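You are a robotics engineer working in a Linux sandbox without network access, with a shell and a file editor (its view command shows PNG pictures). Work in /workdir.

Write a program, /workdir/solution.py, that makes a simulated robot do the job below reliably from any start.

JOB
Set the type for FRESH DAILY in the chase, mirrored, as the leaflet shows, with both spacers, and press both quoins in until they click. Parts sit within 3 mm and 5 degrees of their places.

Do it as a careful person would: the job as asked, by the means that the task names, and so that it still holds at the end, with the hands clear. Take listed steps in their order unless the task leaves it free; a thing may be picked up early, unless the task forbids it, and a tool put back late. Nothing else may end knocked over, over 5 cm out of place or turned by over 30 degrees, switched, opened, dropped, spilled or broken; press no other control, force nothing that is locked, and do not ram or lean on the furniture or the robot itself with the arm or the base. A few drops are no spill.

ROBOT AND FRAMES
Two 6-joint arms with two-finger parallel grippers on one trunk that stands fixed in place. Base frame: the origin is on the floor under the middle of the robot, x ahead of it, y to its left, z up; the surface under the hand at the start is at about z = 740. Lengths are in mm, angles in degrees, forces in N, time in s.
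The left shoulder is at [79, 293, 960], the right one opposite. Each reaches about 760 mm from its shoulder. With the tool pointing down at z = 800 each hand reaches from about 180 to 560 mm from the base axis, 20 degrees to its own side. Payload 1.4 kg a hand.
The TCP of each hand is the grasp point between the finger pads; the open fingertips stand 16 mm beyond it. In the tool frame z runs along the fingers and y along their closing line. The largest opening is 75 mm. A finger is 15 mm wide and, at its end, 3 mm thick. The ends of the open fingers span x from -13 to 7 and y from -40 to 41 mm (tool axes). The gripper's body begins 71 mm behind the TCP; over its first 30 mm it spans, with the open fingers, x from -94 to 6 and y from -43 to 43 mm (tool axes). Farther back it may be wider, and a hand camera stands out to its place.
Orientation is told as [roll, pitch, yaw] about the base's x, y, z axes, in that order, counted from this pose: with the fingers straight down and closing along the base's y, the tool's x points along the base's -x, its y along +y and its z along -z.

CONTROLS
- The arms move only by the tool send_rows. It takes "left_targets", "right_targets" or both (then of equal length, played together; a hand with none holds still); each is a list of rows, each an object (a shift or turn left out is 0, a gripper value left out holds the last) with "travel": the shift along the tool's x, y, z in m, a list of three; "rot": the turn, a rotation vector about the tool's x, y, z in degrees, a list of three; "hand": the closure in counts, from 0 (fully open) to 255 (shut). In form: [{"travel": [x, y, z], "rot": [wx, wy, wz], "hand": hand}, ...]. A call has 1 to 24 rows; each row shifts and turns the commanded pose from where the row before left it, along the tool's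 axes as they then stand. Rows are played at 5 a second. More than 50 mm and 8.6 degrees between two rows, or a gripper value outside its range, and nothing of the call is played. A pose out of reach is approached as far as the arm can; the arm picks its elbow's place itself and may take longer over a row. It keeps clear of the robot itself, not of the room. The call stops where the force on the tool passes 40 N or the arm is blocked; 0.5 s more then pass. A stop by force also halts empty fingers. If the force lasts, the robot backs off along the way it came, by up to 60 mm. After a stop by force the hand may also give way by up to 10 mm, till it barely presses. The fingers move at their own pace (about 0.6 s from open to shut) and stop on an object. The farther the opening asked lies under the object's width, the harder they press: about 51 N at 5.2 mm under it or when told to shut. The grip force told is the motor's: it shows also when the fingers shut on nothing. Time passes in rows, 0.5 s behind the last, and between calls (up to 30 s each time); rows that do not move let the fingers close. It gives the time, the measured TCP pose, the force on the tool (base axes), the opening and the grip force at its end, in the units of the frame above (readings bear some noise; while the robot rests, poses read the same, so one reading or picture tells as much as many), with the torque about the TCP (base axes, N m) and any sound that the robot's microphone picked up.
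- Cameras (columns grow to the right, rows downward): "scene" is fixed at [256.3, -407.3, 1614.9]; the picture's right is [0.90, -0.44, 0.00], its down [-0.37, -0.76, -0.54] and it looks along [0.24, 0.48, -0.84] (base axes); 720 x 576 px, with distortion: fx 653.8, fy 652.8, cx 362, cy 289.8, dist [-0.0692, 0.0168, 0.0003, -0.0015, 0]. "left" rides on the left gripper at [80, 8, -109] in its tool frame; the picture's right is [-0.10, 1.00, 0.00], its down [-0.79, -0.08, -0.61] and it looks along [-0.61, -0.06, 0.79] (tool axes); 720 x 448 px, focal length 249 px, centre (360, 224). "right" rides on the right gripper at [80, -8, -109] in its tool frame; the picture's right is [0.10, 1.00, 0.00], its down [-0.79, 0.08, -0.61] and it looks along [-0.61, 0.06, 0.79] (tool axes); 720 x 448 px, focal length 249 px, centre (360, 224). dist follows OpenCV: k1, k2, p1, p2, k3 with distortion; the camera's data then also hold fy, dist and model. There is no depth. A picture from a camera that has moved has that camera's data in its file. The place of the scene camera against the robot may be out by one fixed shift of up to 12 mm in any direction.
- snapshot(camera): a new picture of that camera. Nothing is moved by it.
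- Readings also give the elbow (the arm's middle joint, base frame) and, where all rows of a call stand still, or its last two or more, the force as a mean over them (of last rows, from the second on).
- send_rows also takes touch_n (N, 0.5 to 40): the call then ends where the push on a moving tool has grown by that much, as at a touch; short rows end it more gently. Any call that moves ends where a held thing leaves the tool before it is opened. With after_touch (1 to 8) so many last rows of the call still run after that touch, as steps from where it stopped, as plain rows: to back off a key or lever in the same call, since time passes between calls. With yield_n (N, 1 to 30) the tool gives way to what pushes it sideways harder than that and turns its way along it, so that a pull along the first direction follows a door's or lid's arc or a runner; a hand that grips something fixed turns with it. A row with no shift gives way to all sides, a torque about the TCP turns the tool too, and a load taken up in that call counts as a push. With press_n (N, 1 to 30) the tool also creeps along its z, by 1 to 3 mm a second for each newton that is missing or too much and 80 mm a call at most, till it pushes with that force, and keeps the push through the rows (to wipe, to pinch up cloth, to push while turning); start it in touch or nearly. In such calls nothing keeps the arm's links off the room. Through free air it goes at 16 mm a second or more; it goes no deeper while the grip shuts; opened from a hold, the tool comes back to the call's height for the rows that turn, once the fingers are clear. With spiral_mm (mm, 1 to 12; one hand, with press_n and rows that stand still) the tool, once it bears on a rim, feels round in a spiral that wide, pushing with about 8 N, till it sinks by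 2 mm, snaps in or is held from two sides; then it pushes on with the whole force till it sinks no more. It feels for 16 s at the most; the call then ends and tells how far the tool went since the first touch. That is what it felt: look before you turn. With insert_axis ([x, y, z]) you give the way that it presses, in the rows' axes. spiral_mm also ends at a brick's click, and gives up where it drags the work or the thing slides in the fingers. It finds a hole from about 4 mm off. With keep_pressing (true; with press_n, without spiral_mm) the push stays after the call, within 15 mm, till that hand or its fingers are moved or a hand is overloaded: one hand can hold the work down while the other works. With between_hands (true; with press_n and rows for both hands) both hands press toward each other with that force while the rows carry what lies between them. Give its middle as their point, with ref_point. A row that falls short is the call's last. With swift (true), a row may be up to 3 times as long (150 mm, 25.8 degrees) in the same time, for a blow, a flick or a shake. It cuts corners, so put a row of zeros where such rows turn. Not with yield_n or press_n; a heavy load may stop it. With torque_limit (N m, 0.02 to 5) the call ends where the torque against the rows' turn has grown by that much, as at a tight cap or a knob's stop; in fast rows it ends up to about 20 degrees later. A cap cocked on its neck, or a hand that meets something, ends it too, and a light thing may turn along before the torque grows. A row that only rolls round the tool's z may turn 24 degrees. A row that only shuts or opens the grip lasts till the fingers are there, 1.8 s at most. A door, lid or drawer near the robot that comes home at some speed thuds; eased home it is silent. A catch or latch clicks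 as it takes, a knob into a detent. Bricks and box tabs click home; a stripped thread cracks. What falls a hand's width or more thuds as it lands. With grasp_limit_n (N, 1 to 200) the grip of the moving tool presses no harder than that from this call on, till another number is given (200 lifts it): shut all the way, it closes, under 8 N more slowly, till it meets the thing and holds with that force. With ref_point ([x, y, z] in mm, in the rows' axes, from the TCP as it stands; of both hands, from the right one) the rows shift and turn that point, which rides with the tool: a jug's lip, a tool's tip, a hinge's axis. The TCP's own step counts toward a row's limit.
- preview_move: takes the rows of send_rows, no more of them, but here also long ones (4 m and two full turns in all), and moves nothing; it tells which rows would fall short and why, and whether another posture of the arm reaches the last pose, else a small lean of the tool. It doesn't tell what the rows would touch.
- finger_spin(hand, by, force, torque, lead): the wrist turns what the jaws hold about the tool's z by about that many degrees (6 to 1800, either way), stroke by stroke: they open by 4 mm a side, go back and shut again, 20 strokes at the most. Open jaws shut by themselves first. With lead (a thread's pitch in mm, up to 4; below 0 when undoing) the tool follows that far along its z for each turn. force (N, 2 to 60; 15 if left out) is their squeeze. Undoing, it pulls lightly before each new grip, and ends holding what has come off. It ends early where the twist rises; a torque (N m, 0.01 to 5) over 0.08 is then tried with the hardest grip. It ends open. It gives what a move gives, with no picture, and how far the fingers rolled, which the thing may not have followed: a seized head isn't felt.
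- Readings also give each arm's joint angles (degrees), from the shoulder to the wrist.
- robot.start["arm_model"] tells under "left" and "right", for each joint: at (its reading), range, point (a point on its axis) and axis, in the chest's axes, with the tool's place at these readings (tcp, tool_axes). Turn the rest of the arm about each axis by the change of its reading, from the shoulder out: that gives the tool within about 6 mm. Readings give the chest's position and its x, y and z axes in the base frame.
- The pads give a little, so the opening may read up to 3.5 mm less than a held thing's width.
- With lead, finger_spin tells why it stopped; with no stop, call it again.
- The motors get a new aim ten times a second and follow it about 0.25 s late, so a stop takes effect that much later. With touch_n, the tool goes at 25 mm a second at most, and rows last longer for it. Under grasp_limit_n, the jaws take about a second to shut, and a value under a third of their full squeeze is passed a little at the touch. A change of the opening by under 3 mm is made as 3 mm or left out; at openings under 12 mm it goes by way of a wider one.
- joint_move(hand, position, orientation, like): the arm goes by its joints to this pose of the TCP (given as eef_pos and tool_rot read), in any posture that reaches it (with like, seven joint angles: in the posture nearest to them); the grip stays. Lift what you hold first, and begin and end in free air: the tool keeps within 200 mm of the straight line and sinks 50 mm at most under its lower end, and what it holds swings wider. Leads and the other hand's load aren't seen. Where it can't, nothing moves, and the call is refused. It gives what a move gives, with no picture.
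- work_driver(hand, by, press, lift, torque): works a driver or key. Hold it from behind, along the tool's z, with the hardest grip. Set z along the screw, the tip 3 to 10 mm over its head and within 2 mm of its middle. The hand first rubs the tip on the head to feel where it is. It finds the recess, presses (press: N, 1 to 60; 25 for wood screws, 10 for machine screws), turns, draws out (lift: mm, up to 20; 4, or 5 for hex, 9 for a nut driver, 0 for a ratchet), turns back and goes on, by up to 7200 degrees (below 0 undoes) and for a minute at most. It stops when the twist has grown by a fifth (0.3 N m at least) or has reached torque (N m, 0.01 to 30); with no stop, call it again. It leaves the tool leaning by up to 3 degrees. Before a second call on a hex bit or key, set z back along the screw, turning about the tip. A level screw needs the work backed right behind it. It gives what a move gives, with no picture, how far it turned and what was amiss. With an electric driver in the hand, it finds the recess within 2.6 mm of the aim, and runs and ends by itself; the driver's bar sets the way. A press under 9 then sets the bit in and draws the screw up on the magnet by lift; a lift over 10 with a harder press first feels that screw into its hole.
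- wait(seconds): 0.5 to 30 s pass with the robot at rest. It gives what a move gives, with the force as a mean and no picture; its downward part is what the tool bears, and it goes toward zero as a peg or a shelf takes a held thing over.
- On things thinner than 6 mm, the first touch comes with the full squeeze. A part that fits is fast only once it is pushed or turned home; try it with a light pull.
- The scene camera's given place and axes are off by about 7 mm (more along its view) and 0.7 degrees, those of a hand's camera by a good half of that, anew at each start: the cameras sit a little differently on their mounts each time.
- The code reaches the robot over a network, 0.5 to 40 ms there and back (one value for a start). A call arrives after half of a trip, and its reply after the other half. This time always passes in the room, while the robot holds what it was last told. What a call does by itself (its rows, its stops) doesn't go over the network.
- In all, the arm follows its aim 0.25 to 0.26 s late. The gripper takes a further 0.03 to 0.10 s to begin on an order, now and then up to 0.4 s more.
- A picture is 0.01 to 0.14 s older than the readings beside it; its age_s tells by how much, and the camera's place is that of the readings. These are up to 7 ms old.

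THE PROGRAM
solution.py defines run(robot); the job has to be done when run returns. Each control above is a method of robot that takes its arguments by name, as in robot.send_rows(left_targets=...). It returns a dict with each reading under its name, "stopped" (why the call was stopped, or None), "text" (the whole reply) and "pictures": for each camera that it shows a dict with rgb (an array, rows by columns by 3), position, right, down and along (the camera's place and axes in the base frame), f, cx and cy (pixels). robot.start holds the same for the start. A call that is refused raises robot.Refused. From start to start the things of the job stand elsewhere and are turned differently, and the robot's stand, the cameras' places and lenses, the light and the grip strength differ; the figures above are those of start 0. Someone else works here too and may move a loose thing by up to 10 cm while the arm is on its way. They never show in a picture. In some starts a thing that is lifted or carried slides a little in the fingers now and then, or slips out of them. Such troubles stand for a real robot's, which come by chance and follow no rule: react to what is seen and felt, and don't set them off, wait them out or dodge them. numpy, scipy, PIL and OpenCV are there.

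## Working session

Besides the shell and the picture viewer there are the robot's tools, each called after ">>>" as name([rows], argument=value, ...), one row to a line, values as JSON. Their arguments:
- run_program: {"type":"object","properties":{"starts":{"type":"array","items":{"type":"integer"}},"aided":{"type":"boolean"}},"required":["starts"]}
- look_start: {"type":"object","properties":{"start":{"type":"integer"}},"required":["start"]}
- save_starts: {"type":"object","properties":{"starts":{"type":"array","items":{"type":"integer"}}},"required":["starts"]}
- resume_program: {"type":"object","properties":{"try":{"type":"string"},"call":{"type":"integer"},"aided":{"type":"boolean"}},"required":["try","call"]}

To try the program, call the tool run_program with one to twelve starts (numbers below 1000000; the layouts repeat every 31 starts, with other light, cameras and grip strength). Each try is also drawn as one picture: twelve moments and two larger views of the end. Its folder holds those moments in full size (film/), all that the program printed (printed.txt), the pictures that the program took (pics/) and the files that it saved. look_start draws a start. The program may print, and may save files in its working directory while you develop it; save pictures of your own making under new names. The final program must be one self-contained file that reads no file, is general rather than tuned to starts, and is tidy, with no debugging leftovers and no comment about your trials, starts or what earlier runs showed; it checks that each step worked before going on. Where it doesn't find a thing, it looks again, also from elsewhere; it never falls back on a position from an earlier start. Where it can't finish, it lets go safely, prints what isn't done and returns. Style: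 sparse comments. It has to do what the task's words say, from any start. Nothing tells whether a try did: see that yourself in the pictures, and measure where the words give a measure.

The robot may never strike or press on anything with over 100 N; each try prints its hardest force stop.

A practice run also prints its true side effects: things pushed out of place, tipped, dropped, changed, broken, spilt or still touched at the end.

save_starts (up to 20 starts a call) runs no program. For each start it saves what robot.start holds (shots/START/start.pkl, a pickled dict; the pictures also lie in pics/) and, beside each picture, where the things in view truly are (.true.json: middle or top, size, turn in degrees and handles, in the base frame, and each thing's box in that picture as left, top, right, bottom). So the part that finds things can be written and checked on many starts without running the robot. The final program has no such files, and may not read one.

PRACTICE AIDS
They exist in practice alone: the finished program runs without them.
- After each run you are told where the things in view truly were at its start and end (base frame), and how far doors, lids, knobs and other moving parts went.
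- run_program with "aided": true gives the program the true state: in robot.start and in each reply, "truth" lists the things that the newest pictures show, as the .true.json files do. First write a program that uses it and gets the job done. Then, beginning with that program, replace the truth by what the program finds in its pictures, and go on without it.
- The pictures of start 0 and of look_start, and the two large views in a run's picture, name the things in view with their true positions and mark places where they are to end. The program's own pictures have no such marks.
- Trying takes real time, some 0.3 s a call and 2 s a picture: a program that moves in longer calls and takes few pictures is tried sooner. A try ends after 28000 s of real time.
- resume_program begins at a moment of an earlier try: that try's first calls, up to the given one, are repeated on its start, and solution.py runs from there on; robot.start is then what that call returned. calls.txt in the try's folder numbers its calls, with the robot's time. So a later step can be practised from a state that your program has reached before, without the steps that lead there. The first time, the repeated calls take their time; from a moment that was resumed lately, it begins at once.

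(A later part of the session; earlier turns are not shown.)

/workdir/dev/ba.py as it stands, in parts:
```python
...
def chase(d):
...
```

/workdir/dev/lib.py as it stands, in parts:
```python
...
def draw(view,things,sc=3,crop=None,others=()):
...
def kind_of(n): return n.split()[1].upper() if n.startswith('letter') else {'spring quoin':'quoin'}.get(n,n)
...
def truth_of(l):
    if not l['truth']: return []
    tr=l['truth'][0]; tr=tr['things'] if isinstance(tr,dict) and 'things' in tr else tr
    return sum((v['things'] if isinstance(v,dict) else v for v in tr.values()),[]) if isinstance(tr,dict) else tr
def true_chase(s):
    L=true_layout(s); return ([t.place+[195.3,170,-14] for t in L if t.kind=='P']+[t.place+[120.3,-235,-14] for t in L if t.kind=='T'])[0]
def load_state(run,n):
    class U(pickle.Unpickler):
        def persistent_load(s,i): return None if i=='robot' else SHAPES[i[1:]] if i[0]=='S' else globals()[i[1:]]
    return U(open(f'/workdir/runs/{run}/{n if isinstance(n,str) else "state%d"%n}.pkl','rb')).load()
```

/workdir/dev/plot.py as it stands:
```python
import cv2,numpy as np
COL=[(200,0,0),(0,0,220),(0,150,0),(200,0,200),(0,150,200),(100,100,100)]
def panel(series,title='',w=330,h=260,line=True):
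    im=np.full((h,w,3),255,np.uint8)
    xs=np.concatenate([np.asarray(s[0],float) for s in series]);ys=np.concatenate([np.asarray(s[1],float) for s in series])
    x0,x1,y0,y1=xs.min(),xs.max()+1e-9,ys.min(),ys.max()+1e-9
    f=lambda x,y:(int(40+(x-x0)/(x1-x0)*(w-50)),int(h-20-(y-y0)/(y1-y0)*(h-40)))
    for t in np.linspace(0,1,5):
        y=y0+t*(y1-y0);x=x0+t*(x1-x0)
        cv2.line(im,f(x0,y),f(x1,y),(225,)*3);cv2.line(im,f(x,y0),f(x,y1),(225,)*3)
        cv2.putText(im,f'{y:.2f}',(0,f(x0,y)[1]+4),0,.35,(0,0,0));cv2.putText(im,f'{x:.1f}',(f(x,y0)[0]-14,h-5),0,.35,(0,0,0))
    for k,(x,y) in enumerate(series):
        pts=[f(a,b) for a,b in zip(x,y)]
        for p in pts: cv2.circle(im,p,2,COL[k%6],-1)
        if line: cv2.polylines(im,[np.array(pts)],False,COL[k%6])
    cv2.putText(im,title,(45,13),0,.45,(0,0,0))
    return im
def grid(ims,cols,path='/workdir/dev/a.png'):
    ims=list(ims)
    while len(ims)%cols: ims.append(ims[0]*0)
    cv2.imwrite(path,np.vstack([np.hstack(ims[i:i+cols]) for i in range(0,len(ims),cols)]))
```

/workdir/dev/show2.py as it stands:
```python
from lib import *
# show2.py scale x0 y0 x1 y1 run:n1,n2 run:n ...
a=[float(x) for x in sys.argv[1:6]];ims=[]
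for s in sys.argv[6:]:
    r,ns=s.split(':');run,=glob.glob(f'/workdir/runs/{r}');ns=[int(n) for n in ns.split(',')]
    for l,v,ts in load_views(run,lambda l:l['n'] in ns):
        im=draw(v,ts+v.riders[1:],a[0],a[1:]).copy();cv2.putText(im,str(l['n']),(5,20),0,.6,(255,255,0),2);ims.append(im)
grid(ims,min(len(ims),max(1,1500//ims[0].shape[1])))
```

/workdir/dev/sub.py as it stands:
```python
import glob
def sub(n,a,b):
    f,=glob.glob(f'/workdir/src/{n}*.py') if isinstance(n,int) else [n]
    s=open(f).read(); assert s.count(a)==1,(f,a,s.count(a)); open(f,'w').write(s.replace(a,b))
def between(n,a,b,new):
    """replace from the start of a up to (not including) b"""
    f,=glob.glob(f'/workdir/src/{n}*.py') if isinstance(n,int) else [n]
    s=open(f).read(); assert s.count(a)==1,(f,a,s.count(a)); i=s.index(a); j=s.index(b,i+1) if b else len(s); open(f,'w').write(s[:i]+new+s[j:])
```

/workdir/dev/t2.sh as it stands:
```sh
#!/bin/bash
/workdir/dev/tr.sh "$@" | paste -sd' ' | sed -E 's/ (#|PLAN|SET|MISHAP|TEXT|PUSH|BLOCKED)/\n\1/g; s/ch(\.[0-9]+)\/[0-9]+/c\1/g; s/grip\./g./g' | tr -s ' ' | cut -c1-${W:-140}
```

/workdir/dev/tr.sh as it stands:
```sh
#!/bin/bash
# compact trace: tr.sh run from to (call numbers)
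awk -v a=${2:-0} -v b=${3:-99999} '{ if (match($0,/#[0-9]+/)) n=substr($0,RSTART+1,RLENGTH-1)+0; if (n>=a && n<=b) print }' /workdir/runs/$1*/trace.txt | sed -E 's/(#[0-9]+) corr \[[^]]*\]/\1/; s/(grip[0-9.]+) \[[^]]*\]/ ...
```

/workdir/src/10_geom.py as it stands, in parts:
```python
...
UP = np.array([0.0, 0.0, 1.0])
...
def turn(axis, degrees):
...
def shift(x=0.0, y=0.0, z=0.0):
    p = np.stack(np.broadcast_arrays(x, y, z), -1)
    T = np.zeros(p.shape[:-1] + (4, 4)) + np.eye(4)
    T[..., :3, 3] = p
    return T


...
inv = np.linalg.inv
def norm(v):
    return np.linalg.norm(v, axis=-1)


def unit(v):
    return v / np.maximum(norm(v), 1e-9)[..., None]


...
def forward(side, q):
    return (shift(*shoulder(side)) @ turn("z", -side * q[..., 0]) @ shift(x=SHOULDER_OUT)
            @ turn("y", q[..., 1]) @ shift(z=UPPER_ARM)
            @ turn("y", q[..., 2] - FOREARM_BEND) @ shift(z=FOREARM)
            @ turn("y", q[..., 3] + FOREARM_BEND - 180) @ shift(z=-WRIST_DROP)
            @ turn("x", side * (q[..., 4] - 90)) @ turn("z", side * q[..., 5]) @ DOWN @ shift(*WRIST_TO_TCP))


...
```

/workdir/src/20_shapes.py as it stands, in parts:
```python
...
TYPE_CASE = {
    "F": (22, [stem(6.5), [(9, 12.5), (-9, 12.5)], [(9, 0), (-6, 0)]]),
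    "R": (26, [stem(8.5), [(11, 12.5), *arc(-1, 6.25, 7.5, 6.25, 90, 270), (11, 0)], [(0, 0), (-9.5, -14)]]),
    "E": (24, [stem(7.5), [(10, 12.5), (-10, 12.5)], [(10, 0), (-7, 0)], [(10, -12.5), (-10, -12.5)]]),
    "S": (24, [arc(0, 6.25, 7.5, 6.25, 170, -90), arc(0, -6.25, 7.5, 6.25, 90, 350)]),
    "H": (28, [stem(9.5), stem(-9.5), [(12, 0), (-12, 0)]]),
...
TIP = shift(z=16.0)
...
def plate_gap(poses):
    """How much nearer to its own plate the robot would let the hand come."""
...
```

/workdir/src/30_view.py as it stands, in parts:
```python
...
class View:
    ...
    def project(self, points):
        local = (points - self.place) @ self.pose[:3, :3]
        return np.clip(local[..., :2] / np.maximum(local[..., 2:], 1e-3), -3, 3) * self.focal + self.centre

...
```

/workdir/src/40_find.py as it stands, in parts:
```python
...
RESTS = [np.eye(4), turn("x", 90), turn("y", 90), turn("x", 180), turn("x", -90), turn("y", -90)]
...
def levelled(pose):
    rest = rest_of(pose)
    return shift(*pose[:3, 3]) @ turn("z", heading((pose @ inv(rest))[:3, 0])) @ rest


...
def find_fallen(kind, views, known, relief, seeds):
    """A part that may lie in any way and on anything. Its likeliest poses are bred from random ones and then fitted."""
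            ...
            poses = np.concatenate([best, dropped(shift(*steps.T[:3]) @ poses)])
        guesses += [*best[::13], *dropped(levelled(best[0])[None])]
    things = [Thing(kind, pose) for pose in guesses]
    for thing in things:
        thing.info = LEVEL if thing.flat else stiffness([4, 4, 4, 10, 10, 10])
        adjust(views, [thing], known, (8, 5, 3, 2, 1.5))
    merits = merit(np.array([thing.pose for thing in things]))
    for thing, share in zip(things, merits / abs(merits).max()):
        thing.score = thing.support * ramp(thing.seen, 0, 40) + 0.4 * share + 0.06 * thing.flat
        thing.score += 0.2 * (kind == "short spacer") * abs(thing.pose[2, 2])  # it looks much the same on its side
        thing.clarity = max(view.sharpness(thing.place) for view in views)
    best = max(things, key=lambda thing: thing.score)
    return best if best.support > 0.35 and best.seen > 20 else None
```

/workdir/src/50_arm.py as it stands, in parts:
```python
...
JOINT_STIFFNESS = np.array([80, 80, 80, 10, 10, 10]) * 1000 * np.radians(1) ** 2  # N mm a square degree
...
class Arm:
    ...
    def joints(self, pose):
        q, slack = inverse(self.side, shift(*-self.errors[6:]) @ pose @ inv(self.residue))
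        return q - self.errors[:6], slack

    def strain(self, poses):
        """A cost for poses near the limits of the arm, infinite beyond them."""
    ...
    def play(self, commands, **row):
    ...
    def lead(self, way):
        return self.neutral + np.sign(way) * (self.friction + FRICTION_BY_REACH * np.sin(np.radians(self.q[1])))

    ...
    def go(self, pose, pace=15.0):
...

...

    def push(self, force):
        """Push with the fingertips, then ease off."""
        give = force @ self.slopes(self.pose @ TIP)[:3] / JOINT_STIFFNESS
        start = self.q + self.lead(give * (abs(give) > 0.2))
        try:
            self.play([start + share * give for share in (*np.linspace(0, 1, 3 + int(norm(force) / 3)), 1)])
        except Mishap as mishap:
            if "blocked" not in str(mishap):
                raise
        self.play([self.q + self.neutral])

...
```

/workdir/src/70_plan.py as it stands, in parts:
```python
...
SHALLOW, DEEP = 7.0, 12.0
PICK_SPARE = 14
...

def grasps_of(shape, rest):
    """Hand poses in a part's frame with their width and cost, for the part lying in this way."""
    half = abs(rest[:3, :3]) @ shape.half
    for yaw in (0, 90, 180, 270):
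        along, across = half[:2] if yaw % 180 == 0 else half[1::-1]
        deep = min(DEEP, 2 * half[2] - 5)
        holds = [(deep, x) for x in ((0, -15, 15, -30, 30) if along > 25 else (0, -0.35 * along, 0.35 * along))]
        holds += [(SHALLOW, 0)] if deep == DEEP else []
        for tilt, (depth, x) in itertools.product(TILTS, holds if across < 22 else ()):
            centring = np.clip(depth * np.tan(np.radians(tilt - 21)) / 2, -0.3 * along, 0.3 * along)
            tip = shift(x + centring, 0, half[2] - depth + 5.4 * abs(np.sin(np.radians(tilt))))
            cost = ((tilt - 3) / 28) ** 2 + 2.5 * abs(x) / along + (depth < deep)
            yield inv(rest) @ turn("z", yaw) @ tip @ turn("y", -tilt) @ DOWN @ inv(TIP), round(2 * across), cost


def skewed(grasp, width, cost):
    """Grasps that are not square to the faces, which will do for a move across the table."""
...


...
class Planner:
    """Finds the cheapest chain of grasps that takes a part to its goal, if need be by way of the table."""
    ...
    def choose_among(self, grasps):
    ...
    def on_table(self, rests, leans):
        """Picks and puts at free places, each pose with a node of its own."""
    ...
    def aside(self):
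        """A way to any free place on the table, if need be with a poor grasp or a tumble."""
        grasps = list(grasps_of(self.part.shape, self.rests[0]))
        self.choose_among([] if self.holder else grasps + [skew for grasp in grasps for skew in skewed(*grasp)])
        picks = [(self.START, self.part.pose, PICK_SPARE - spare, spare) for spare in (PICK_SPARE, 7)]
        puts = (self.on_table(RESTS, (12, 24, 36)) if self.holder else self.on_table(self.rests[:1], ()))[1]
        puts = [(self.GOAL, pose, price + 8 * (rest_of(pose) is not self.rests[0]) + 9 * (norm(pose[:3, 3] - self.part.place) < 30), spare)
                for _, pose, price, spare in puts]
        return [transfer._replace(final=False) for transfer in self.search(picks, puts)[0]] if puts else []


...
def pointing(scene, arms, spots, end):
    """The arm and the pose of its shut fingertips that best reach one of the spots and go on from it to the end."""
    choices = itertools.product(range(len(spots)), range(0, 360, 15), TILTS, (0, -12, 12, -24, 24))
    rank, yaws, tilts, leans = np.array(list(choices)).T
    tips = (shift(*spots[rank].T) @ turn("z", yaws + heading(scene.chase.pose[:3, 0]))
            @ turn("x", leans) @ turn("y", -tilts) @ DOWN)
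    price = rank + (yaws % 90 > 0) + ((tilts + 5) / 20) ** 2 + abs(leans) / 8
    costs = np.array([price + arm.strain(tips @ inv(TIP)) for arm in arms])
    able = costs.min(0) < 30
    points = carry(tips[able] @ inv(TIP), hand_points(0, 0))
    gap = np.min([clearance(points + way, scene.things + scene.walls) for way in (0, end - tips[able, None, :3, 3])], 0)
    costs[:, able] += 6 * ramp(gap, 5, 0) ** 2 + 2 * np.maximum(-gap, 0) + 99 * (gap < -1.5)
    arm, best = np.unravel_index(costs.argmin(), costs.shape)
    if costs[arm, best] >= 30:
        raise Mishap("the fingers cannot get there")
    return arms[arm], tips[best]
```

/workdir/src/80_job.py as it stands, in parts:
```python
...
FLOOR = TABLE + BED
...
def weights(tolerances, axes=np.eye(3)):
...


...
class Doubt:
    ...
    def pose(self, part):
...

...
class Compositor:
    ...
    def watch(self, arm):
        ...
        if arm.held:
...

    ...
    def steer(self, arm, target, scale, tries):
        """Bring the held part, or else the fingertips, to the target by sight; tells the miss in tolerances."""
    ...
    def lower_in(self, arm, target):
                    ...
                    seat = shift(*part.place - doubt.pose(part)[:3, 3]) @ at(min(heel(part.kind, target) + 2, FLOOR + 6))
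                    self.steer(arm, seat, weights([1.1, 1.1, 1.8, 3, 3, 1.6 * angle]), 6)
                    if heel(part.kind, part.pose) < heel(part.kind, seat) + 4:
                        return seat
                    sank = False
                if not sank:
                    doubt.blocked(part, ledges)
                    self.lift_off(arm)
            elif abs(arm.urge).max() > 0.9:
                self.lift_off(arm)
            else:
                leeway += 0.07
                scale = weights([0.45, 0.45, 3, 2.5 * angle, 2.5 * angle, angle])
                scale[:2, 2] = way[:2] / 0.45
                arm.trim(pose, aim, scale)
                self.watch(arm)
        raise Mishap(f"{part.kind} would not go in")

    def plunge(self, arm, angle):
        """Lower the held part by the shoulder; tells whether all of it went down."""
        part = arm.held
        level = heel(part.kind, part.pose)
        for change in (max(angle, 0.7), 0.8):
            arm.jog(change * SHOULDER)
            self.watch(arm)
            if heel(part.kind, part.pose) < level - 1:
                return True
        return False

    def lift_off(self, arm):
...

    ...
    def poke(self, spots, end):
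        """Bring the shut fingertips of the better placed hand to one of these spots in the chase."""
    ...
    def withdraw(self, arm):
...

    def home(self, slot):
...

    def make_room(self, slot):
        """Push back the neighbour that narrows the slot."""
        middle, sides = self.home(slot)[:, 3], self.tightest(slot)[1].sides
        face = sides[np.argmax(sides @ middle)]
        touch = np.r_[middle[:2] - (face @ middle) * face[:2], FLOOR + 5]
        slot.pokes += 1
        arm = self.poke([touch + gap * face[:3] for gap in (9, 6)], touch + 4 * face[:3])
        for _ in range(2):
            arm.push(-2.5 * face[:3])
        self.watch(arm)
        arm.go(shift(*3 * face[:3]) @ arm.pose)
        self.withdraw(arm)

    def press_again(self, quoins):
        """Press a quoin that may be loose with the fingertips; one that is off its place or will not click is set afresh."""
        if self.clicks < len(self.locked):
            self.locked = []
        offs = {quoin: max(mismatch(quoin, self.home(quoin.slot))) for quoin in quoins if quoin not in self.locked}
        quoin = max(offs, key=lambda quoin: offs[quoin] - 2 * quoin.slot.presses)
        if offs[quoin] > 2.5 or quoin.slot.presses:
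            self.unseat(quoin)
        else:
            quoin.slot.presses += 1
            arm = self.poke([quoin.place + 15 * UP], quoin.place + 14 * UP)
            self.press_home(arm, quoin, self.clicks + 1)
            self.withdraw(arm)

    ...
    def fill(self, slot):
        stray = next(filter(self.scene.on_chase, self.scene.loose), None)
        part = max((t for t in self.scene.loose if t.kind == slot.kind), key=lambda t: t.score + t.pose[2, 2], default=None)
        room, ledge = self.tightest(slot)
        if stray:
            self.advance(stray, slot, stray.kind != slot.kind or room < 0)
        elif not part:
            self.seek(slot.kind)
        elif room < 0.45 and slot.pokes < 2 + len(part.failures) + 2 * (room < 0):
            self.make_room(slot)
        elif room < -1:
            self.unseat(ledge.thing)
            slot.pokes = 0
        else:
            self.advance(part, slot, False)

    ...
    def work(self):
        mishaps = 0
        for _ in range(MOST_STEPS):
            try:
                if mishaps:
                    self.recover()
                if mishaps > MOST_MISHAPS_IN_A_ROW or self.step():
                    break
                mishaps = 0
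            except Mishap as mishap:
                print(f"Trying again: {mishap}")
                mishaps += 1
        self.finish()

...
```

```bash
cd /workdir && W=230 dev/t2.sh 024_start3 1167 1215 | grep -v "jog"; grep -h "PUSH" runs/02[34]_start*/trace.txt | grep -v "PUSH \[ *-0\. *-0\. " | sed -E 's/.*PUSH \[([^]]*)\].*moved \[([^]]*)\]/\1 \2/' | awk '{d=($1*$4+$2*$5)/2.5; printf "%s%.0f/%.0f ", ($1>2?"+x":$1<-2?"-x":$2>2?"+y":"-y"), d, $6}' | fold -w 200
```

```text
#1167 look left t=1153 corr [-.6 -1.9 .9 -.4 .4 -.2] Y8 q6 c9 n 5 REFIT short spacer .31/20 [-.6 -53.5 -.2] [-.6 -53.6 -.3] REFIT F .64/73 [29.1 -35.6 2.4] [29.1 -35.7 1.6] REFIT E .54/75 [28.9 14.1 -.1] [28.9 14.2 -.6] REFIT S .5
SET s[-.6 -53.6 -.3]3 l[-.5 18.5 .3]5 F[29.1 -35.7 1.6]7 R[27.8 -11.1 .4]6 E[28.9 14.2 -.6]5 S[27.8 37.1 1.6]5 H[26.6 65.1 .7]6 D[-27.3 -33.4 -.2]6 A[-27.9 -4.8 .4]6 I[-27.2 17.4 -.3]8 L[-26.8 44.5 -.2]7 STATE 1167 
#1172 look left t=1160 corr [0 -.5 .2 .1 0 -.1] q5 Y7 q6 c9 n 5 
#1178 c.84 steer miss .2 [.4 .1 .1 .4 -.5 .3] 
#1182 c.80 steer miss .6 [-1 -.1 -.7 .4 -.2 .2] 
PUSH [0 -2.5 0] read [.9 .3 -1.2] moved [6.3 -15.7 9.2 -3.2 -1.7 -1] 
PUSH [0 -2.5 0] read [-8.4 4.6 0] moved [2.3 -4.8 4.4 -.8 -.6 -.3] 
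#1187 c.85 
#1192 look left t=1179 corr [-1.4 -2.1 0 -.1 0 -.1] Y8 q6 c9 n 5 REFIT short spacer .41/15 [-.3 -53.5 -.5] [-.3 -54.2 -1.5] REFIT E .68/77 [28.5 14.2 -.2] [28.2 14.3 .8] REFIT S .68/73 [27.4 37.4 1.7] [27.4 37.6 3] REFIT D .68/104
SET s[-.3 -54.2 -1.5]4 l[.1 18.8 .6]9 F[28.9 -35.6 2]6 R[27.5 -10.6 .8]6 E[28.2 14.3 .8]7 S[27.4 37.6 3]7 H[26.9 65.2 .7]6 D[-27.3 -33.4 -.2]7 A[-27.7 -5 .3]7 I[-27.3 17.8 -.1]7 L[-27 36.2 .2]8 STATE 1192 
#1197 look left t=1188 corr [-.3 1.7 .3 .2 -.8 .5] q6 c7 n 5 
#1199 c.58 
#1201 c.59 steer miss .3 [-.5 .7 1 0 .1 0] 
#1205 c.57 steer miss .6 [.3 .2 -1.1 -.2 -.4 -.1] 
PUSH [2.5 0 0] read [-.8 -.5 -3.1] moved [25.6 -2.8 20.7 -1.2 -5.5 .4] 
PUSH [2.5 0 0] read [3 -2.6 -1.1] moved [13.5 -.5 17 -.4 -3.3 .5] 
#1210 c.59 
#1215 look left t=1208 corr [-.1 1.4 -1.1 -.4 0 .4] q6 c7 n 5 REFIT short spacer .26/7 [-.3 -54.1 -1.5] [0 -53.4 0] REFIT F .67/58 [28.2 -36 1.7] [28 -36.1 .1] REFIT E .77/70 [27.9 14.1 .6] [27.9 14 0] REFIT S .79/69 [27.9 37.4 3.
SET s[0 -53.4 0]2 l[-.6 19.4 .4]8 F[28 -36.1 .1]7 R[27.8 -10.9 .4]7 E[27.9 14 0]8 S[27.8 37.5 2.4]8 D[-28.2 -33.3 0]8 A[-28.4 -4.4 .3]7 I[-27.3 17.3 -.2]9 L[-27.6 36.4 -.2]8 STATE 1215 SEEK H [619.4 27.8 761.8]
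+x13/5 +x2/1 -y10/7 -y2/1 -y10/9 -y2/3 -y11/8 -y3/2 -y11/6 -y2/1 -y9/3 -y2/1 +x19/11 +x17/9 +x8/3 +x14/11 +y8/1 +y2/0 +y7/0 +y3/1 -y8/-2 -y2/-1 +x12/6 +x2/2 +y9/1 +y4/1 -y17/9 -y11/8 -y9/8 -y3/2 +x20/
16 +x22/21 +x21/12 +x22/14 +x18/10 +x17/11 +x18/15 +x11/9 -y6/4 -y3/1 +y10/1 +y2/0 -y11/-2 -y2/-1 +x17/9 +x17/11 +x10/7 +x2/2 +y11/2 +y2/0 +x15/4 +x3/1 -y12/5 -y3/2 +y9/2 +y2/0 -y10/2 -y3/1 -x17/-2 -x
3/0 +x15/5 +x4/3 -y12/5 -y4/2 +x14/4 +x7/3 +y9/2 +y2/0 -y18/12 -y5/1 -y12/10 -y2/2 +x17/7 +x13/4 +x8/8 +x2/3 -y16/9 -y5/4 +x26/21 +x14/17 -y11/-2 -y2/0 -y10/6 -y5/3 +x15/9 +x4/4 -y14/9 -y4/5 +x8/8 +x2
/2 
```

```bash
cd /workdir && cat > /tmp/e.py <<'E'
import sys; sys.path.insert(0,'dev')
from sub import *
between(50,'    def push(self','        except Mishap as mishap:','''    def push(self, force, way=np.zeros(3)):
        """Go on by the way and push with the fingertips, bearing down enough to keep them from rising; then ease off."""
        slopes = self.slopes(self.pose @ TIP)[:3]
        rise = slopes @ (slopes[2] / JOINT_STIFFNESS)
        force = force - max(0, rise @ force / rise[2]) * UP
        give = force @ slopes / JOINT_STIFFNESS + self.joints(shift(*way) @ self.pose)[0] - self.q
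        start = self.q + self.lead(give * (abs(give) > 0.2))
        shares = np.linspace(0, 1, 3 + int(norm(force) / 3 + norm(way) / 5))
        try:
            self.play([start + share * give for share in (*shares, 1)])
''')
between(80,'    def make_room(self','    def press_again','''    def make_room(self, slot, room, ledge):
        """Push back the neighbour that narrows the slot."""
        middle = self.home(slot)[:, 3]
        face = ledge.sides[np.argmax(ledge.sides @ middle)]
        touch = np.r_[middle[:2] - (face @ middle) * face[:2], FLOOR + 5]
        slot.pokes += 1
        arm = self.poke([touch + gap * face[:3] for gap in (9, 6)], touch + 4 * face[:3])
        arm.push(-2.5 * face[:3], (2 * room - face @ (arm.pose @ TIP)[:, 3] + 1) * face[:3])
        self.watch(arm)
        arm.go(shift(*3 * face[:3]) @ arm.pose)
        self.withdraw(arm)

''')
sub(80,'self.make_room(slot)','self.make_room(slot, room, ledge)')
sub(70,'''    costs = np.array([price + arm.strain(tips @ inv(TIP)) for arm in arms])
''','''    beyond = shift(*18 * unit(end - spots[0])) @ tips
    costs = np.array([price + np.maximum(arm.strain(tips @ inv(TIP)), arm.strain(beyond @ inv(TIP))) for arm in arms])
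''')
sub(80,'''        for change in (max(angle, 0.7), 0.8):
''','''        for change, least in ((max(angle, 0.7), 1), (0.8, 1.8)):
''')
sub(80,'< level - 1:','< level - least:')
sub(80,'''            elif abs(arm.urge).max() > 0.9:
                self.lift_off(arm)
''','''            elif abs(arm.urge).max() > 0.9:
                self.lift_off(arm)
            elif norm(error[3:]) > 3:
                self.steer(arm, shift(z=3) @ aim, weights([3, 2.5, 3.5, 1.2, 1.2, 1.2]), 2)
''')
E
python3 /tmp/e.py; cat > dev/tf.py <<'E'
from lib import *
ims=[]
for a in sys.argv[1:]:
    run,n=a.split(':')
    (kind,views,known,relief,seeds),tr=load_state(run,'fallen'+n)
    t=time.time();r=find_fallen(kind,views,known,relief,seeds);C=known[0].pose
    print(a,kind,r and ((inv(C)@r.pose)[:3,3],r.pose[:3,2],round(r.support,2),round(r.score,2)),'true',[(np.array(t['centre'])-true_chase(int(run.split('start')[1])),t['tilt']) for t in truth_of(dict(truth=tr)) if kind_of(t['name'])==kind],round(time.time()-t))
    for v in views[-3:]:
        u=np.clip(v.project(r.place if r else seeds[-1][:3,3]),(62,50),(658,398));ims.append(draw(v,[r] if r else [],4,(u[0]-60,u[1]-48,u[0]+60,u[1]+48),known)[:380,:476])
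grid(ims,3)
E
python3 dev/tf.py 024_start3:1224
```

```text
024_start3:1224 H (array([24.14, 64.5 , 23.7 ]), array([-0.51,  0.04, -0.86]), np.float64(0.65), np.float64(0.96)) true [(array([26.7, 64. , 28. ]), 24)] 3
```

View /workdir/dev/a.png

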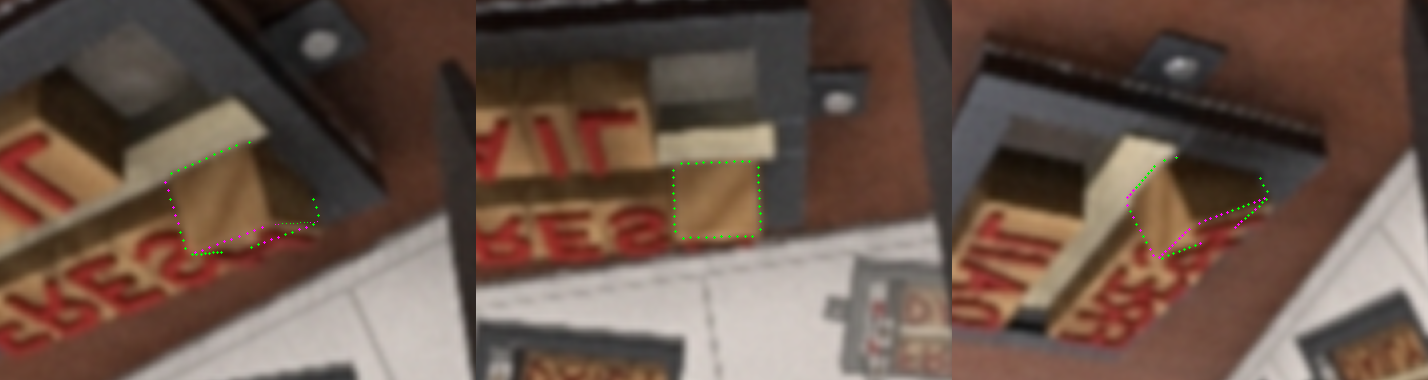

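```bash
cd /workdir && cat > /tmp/e.py <<'E'
import sys; sys.path.insert(0,'dev')
from sub import *
sub(40,'''0.4 * share + 0.06 * thing.flat
''','''0.4 * share + 0.06 * thing.flat
        thing.score += 0.1 * (kind in TYPE_CASE) * thing.pose[2, 2]
''')
sub(70,'def grasps_of(shape, rest):','def grasps_of(shape, rest, nips=(0,)):')
sub(70,'''        holds += [(SHALLOW, 0)] if deep == DEEP else []
''','''        holds += [(SHALLOW, nip * along) for nip in nips if nip or deep == DEEP]
''')
between(70,'''        grasps = list(grasps_of(self.part.shape, self.rests[0]))
''','''        picks = [(self.START, self.part.pose, PICK_SPARE - spare''','''        grasps = [skew for grasp in grasps_of(self.part.shape, self.rests[0]) for skew in skewed(*grasp)]
        grasps += [grasp for rest in RESTS if rest[2, :3] @ self.part.pose[2, :3] > 0.25
                   for grasp in grasps_of(self.part.shape, rest, (0, -0.7, 0.7))]
        self.choose_among([] if self.holder else grasps)
''')
sub(70,'self.on_table(self.rests[:1], ()))[1]','self.on_table(self.rests[:1], () if self.part.flat else (20,)))[1]')
E
python3 /tmp/e.py; python3 dev/tf.py 024_start3:1224 023_start3:852 023_start3:887 023_start28:65 023_start25:54; cat > dev/t.py <<'E'
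from lib import *
c=load_state('024_start3',1224);p=next(t for t in c.scene.loose if t.kind=='H');slot=next(s for s in c.slots if s.kind=='H')
p.pose=c.scene.chase.pose@shift(26.7,64.5,28)@turn('y',24)
for f in ('route','aside'):
    t=time.time();r=getattr(Planner(c.scene,c.arms,p,c.home(slot)),f)();print(list(map(describe,r,[p.pose]+[levelled(t.put) for t in r])),r and (r[0].grasp@TIP)[:3,3],time.time()-t)
E
python3 dev/t.py
```

```text
024_start3:1224 H (array([26.86, 64.39, 27.83]), array([ 0.41, -0.06,  0.91]), np.float64(0.53), np.float64(0.98)) true [(array([26.7, 64. , 28. ]), 24)] 3
023_start3:852 E (array([29.84, 13.44, 27.28]), array([-0.39,  0.03,  0.92]), np.float64(0.65), np.float64(1.12)) true [(array([30.7, 13. , 28. ]), 24)] 2
023_start3:887 E (array([27.32, 17.52, 21.8 ]), array([0., 0., 1.]), np.float64(0.66), np.float64(0.94)) true [(array([26.7, 17. , 22. ]), 0)] 2
023_start28:65 short spacer (array([ -67.02, -158.89,    5.34]), array([-0.01, -0.02,  1.  ]), np.float64(0.66), np.float64(1.04)) true [(array([ -67.3, -159. ,    6. ]), 0)] 2
023_start25:54 short spacer (array([ -9.5 , 140.86,   5.6 ]), array([-0.02, -0.03,  1.  ]), np.float64(0.75), np.float64(1.23)) true [(array([-10.3, 141. ,   6. ]), 0)] 9
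[] [] 0.08894062042236328
['l28:46/24>50/20'] [-12.85   0.     6.62] 1.7174420356750488
```

```bash
cd /workdir && W=150 dev/t2.sh 024_start28 412 440 | grep -v "^SET"; cat > dev/t.py <<'E'
from lib import *
J=pickle.load(open('runs/024_start28/log.pkl','rb'))['J']
for n,name,q0,cmds,q1,neu,fr,F in J:
    if 417<=n<=426: print(n,q0.round(1),cmds[-1].round(1),F[:3], plate_gap(forward(1,q1)).round(1),forward(1,q1)[:3,3].round())
E
python3 dev/t.py; python3 dev/show2.py 1 0 0 720 448 024_start28:420,422
```

```text
#412 c.62 jog [0 -.3 0 -.7 0 .3] [0 -.2 0 -.8 0 .5] 
#414 c.58 steer miss .7 [.4 1 2.9 -.1 0 -.1] 
#416 c.59 steer miss .8 [.6 1.2 -.1 -.4 -.5 .2] 
#420 look left t=467 corr [-1.5 2.7 .4 .2 .3 -.3] A7 c9 n 7 g.46 at [-129.3 44.7 29.2 15.1 -8.2 118.6] 
#422 c.44 g.69 at [-129.2 38.2 -8 3 -2.1 119.3] 
TEXT 423 stopped in row 4 (left hand): the arm was blocked (hand on something outside); the commanded pose is now the measured one ["left joints allow
MISHAP in play stopped in row 4 (left hand): the arm was blocked (hand on something outside); the commanded pose is now the measured one 
#428 look left t=476 corr [-.8 .6 .4 -.1 .4 0] c8 n 7 STATE 428
PLAN D left w27 tilt 56/1>56/0 from [308 -40.9 819.1] to [310 -40 753.8] ; right w27 tilt 0/0>0/0 from [310 -40 753.8] to [408.1 -110.1 761.8] 
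#430 look left t=480 corr [.7 .4 -.8 .2 -.3 -.2] c8 n 7 g.71 at [-123 39.3 36.7 0 -.6 89.4] 
#432 c.35 g.62 at [-123.4 39.9 -1.1 .1 -.5 89.5] steer miss .4 [-1.8 -1.7 .1 -.3 .2 0] jog [1.4 0 0 1.2 3 0] [.6 -.1 0 1.5 2.5 -.1] 
#434 c.43 g.60 at [-122.8 44.5 -7 1.6 -2.1 90.9] jog [1.1 0 0 -.2 .8 0] [.5 0 0 0 .4 0] 
#436 c.41 g.64 at [-124.5 43.5 -7.6 1.7 -2.5 90.7] steer miss 1.0 [-.7 -5.2 -.4 -2.7 .5 -1.2]
417 [  5.9  65.3  55.5  40.9  52.8 -58.3] [  5.7  65.3  55.2  41.   52.7 -58.3] [-11.7  -0.4   0.5] 361.4 [604. 173. 776.]
418 [  5.9  65.2  54.7  41.2  52.8 -58.3] [  5.7  65.3  55.2  41.   52.7 -58.3] [-1.7 -0.2  0.6] 362.6 [606. 173. 778.]
419 [  5.9  65.2  54.4  41.2  52.8 -58.3] [ 51.7  23.2 128.  -10.2  85.8  -2.3] [ 0.9 -0.6  3.5] 55.7 [306. -33. 813.]
421 [ 51.7  21.8 127.2  -8.4  84.7  -3.1] [ 50.6  30.6 141.7 -45.4  81.9  -1.2] [-0.7 -2.1  3.7] 45.9 [305. -35. 779.]
425 [ 50.6  29.4 142.9 -47.7  82.1  -1.5] [ 50.4  29.3 142.6 -47.9  82.   -1.5] [-2.3  0.6  3.1] 45.3 [305. -33. 783.]
426 [ 50.6  29.4 142.9 -47.6  82.   -1.5] [ 50.4  29.3 142.6 -47.9  82.   -1.5] [-2.7  1.5  4.3] 45.5 [305. -34. 784.]
```

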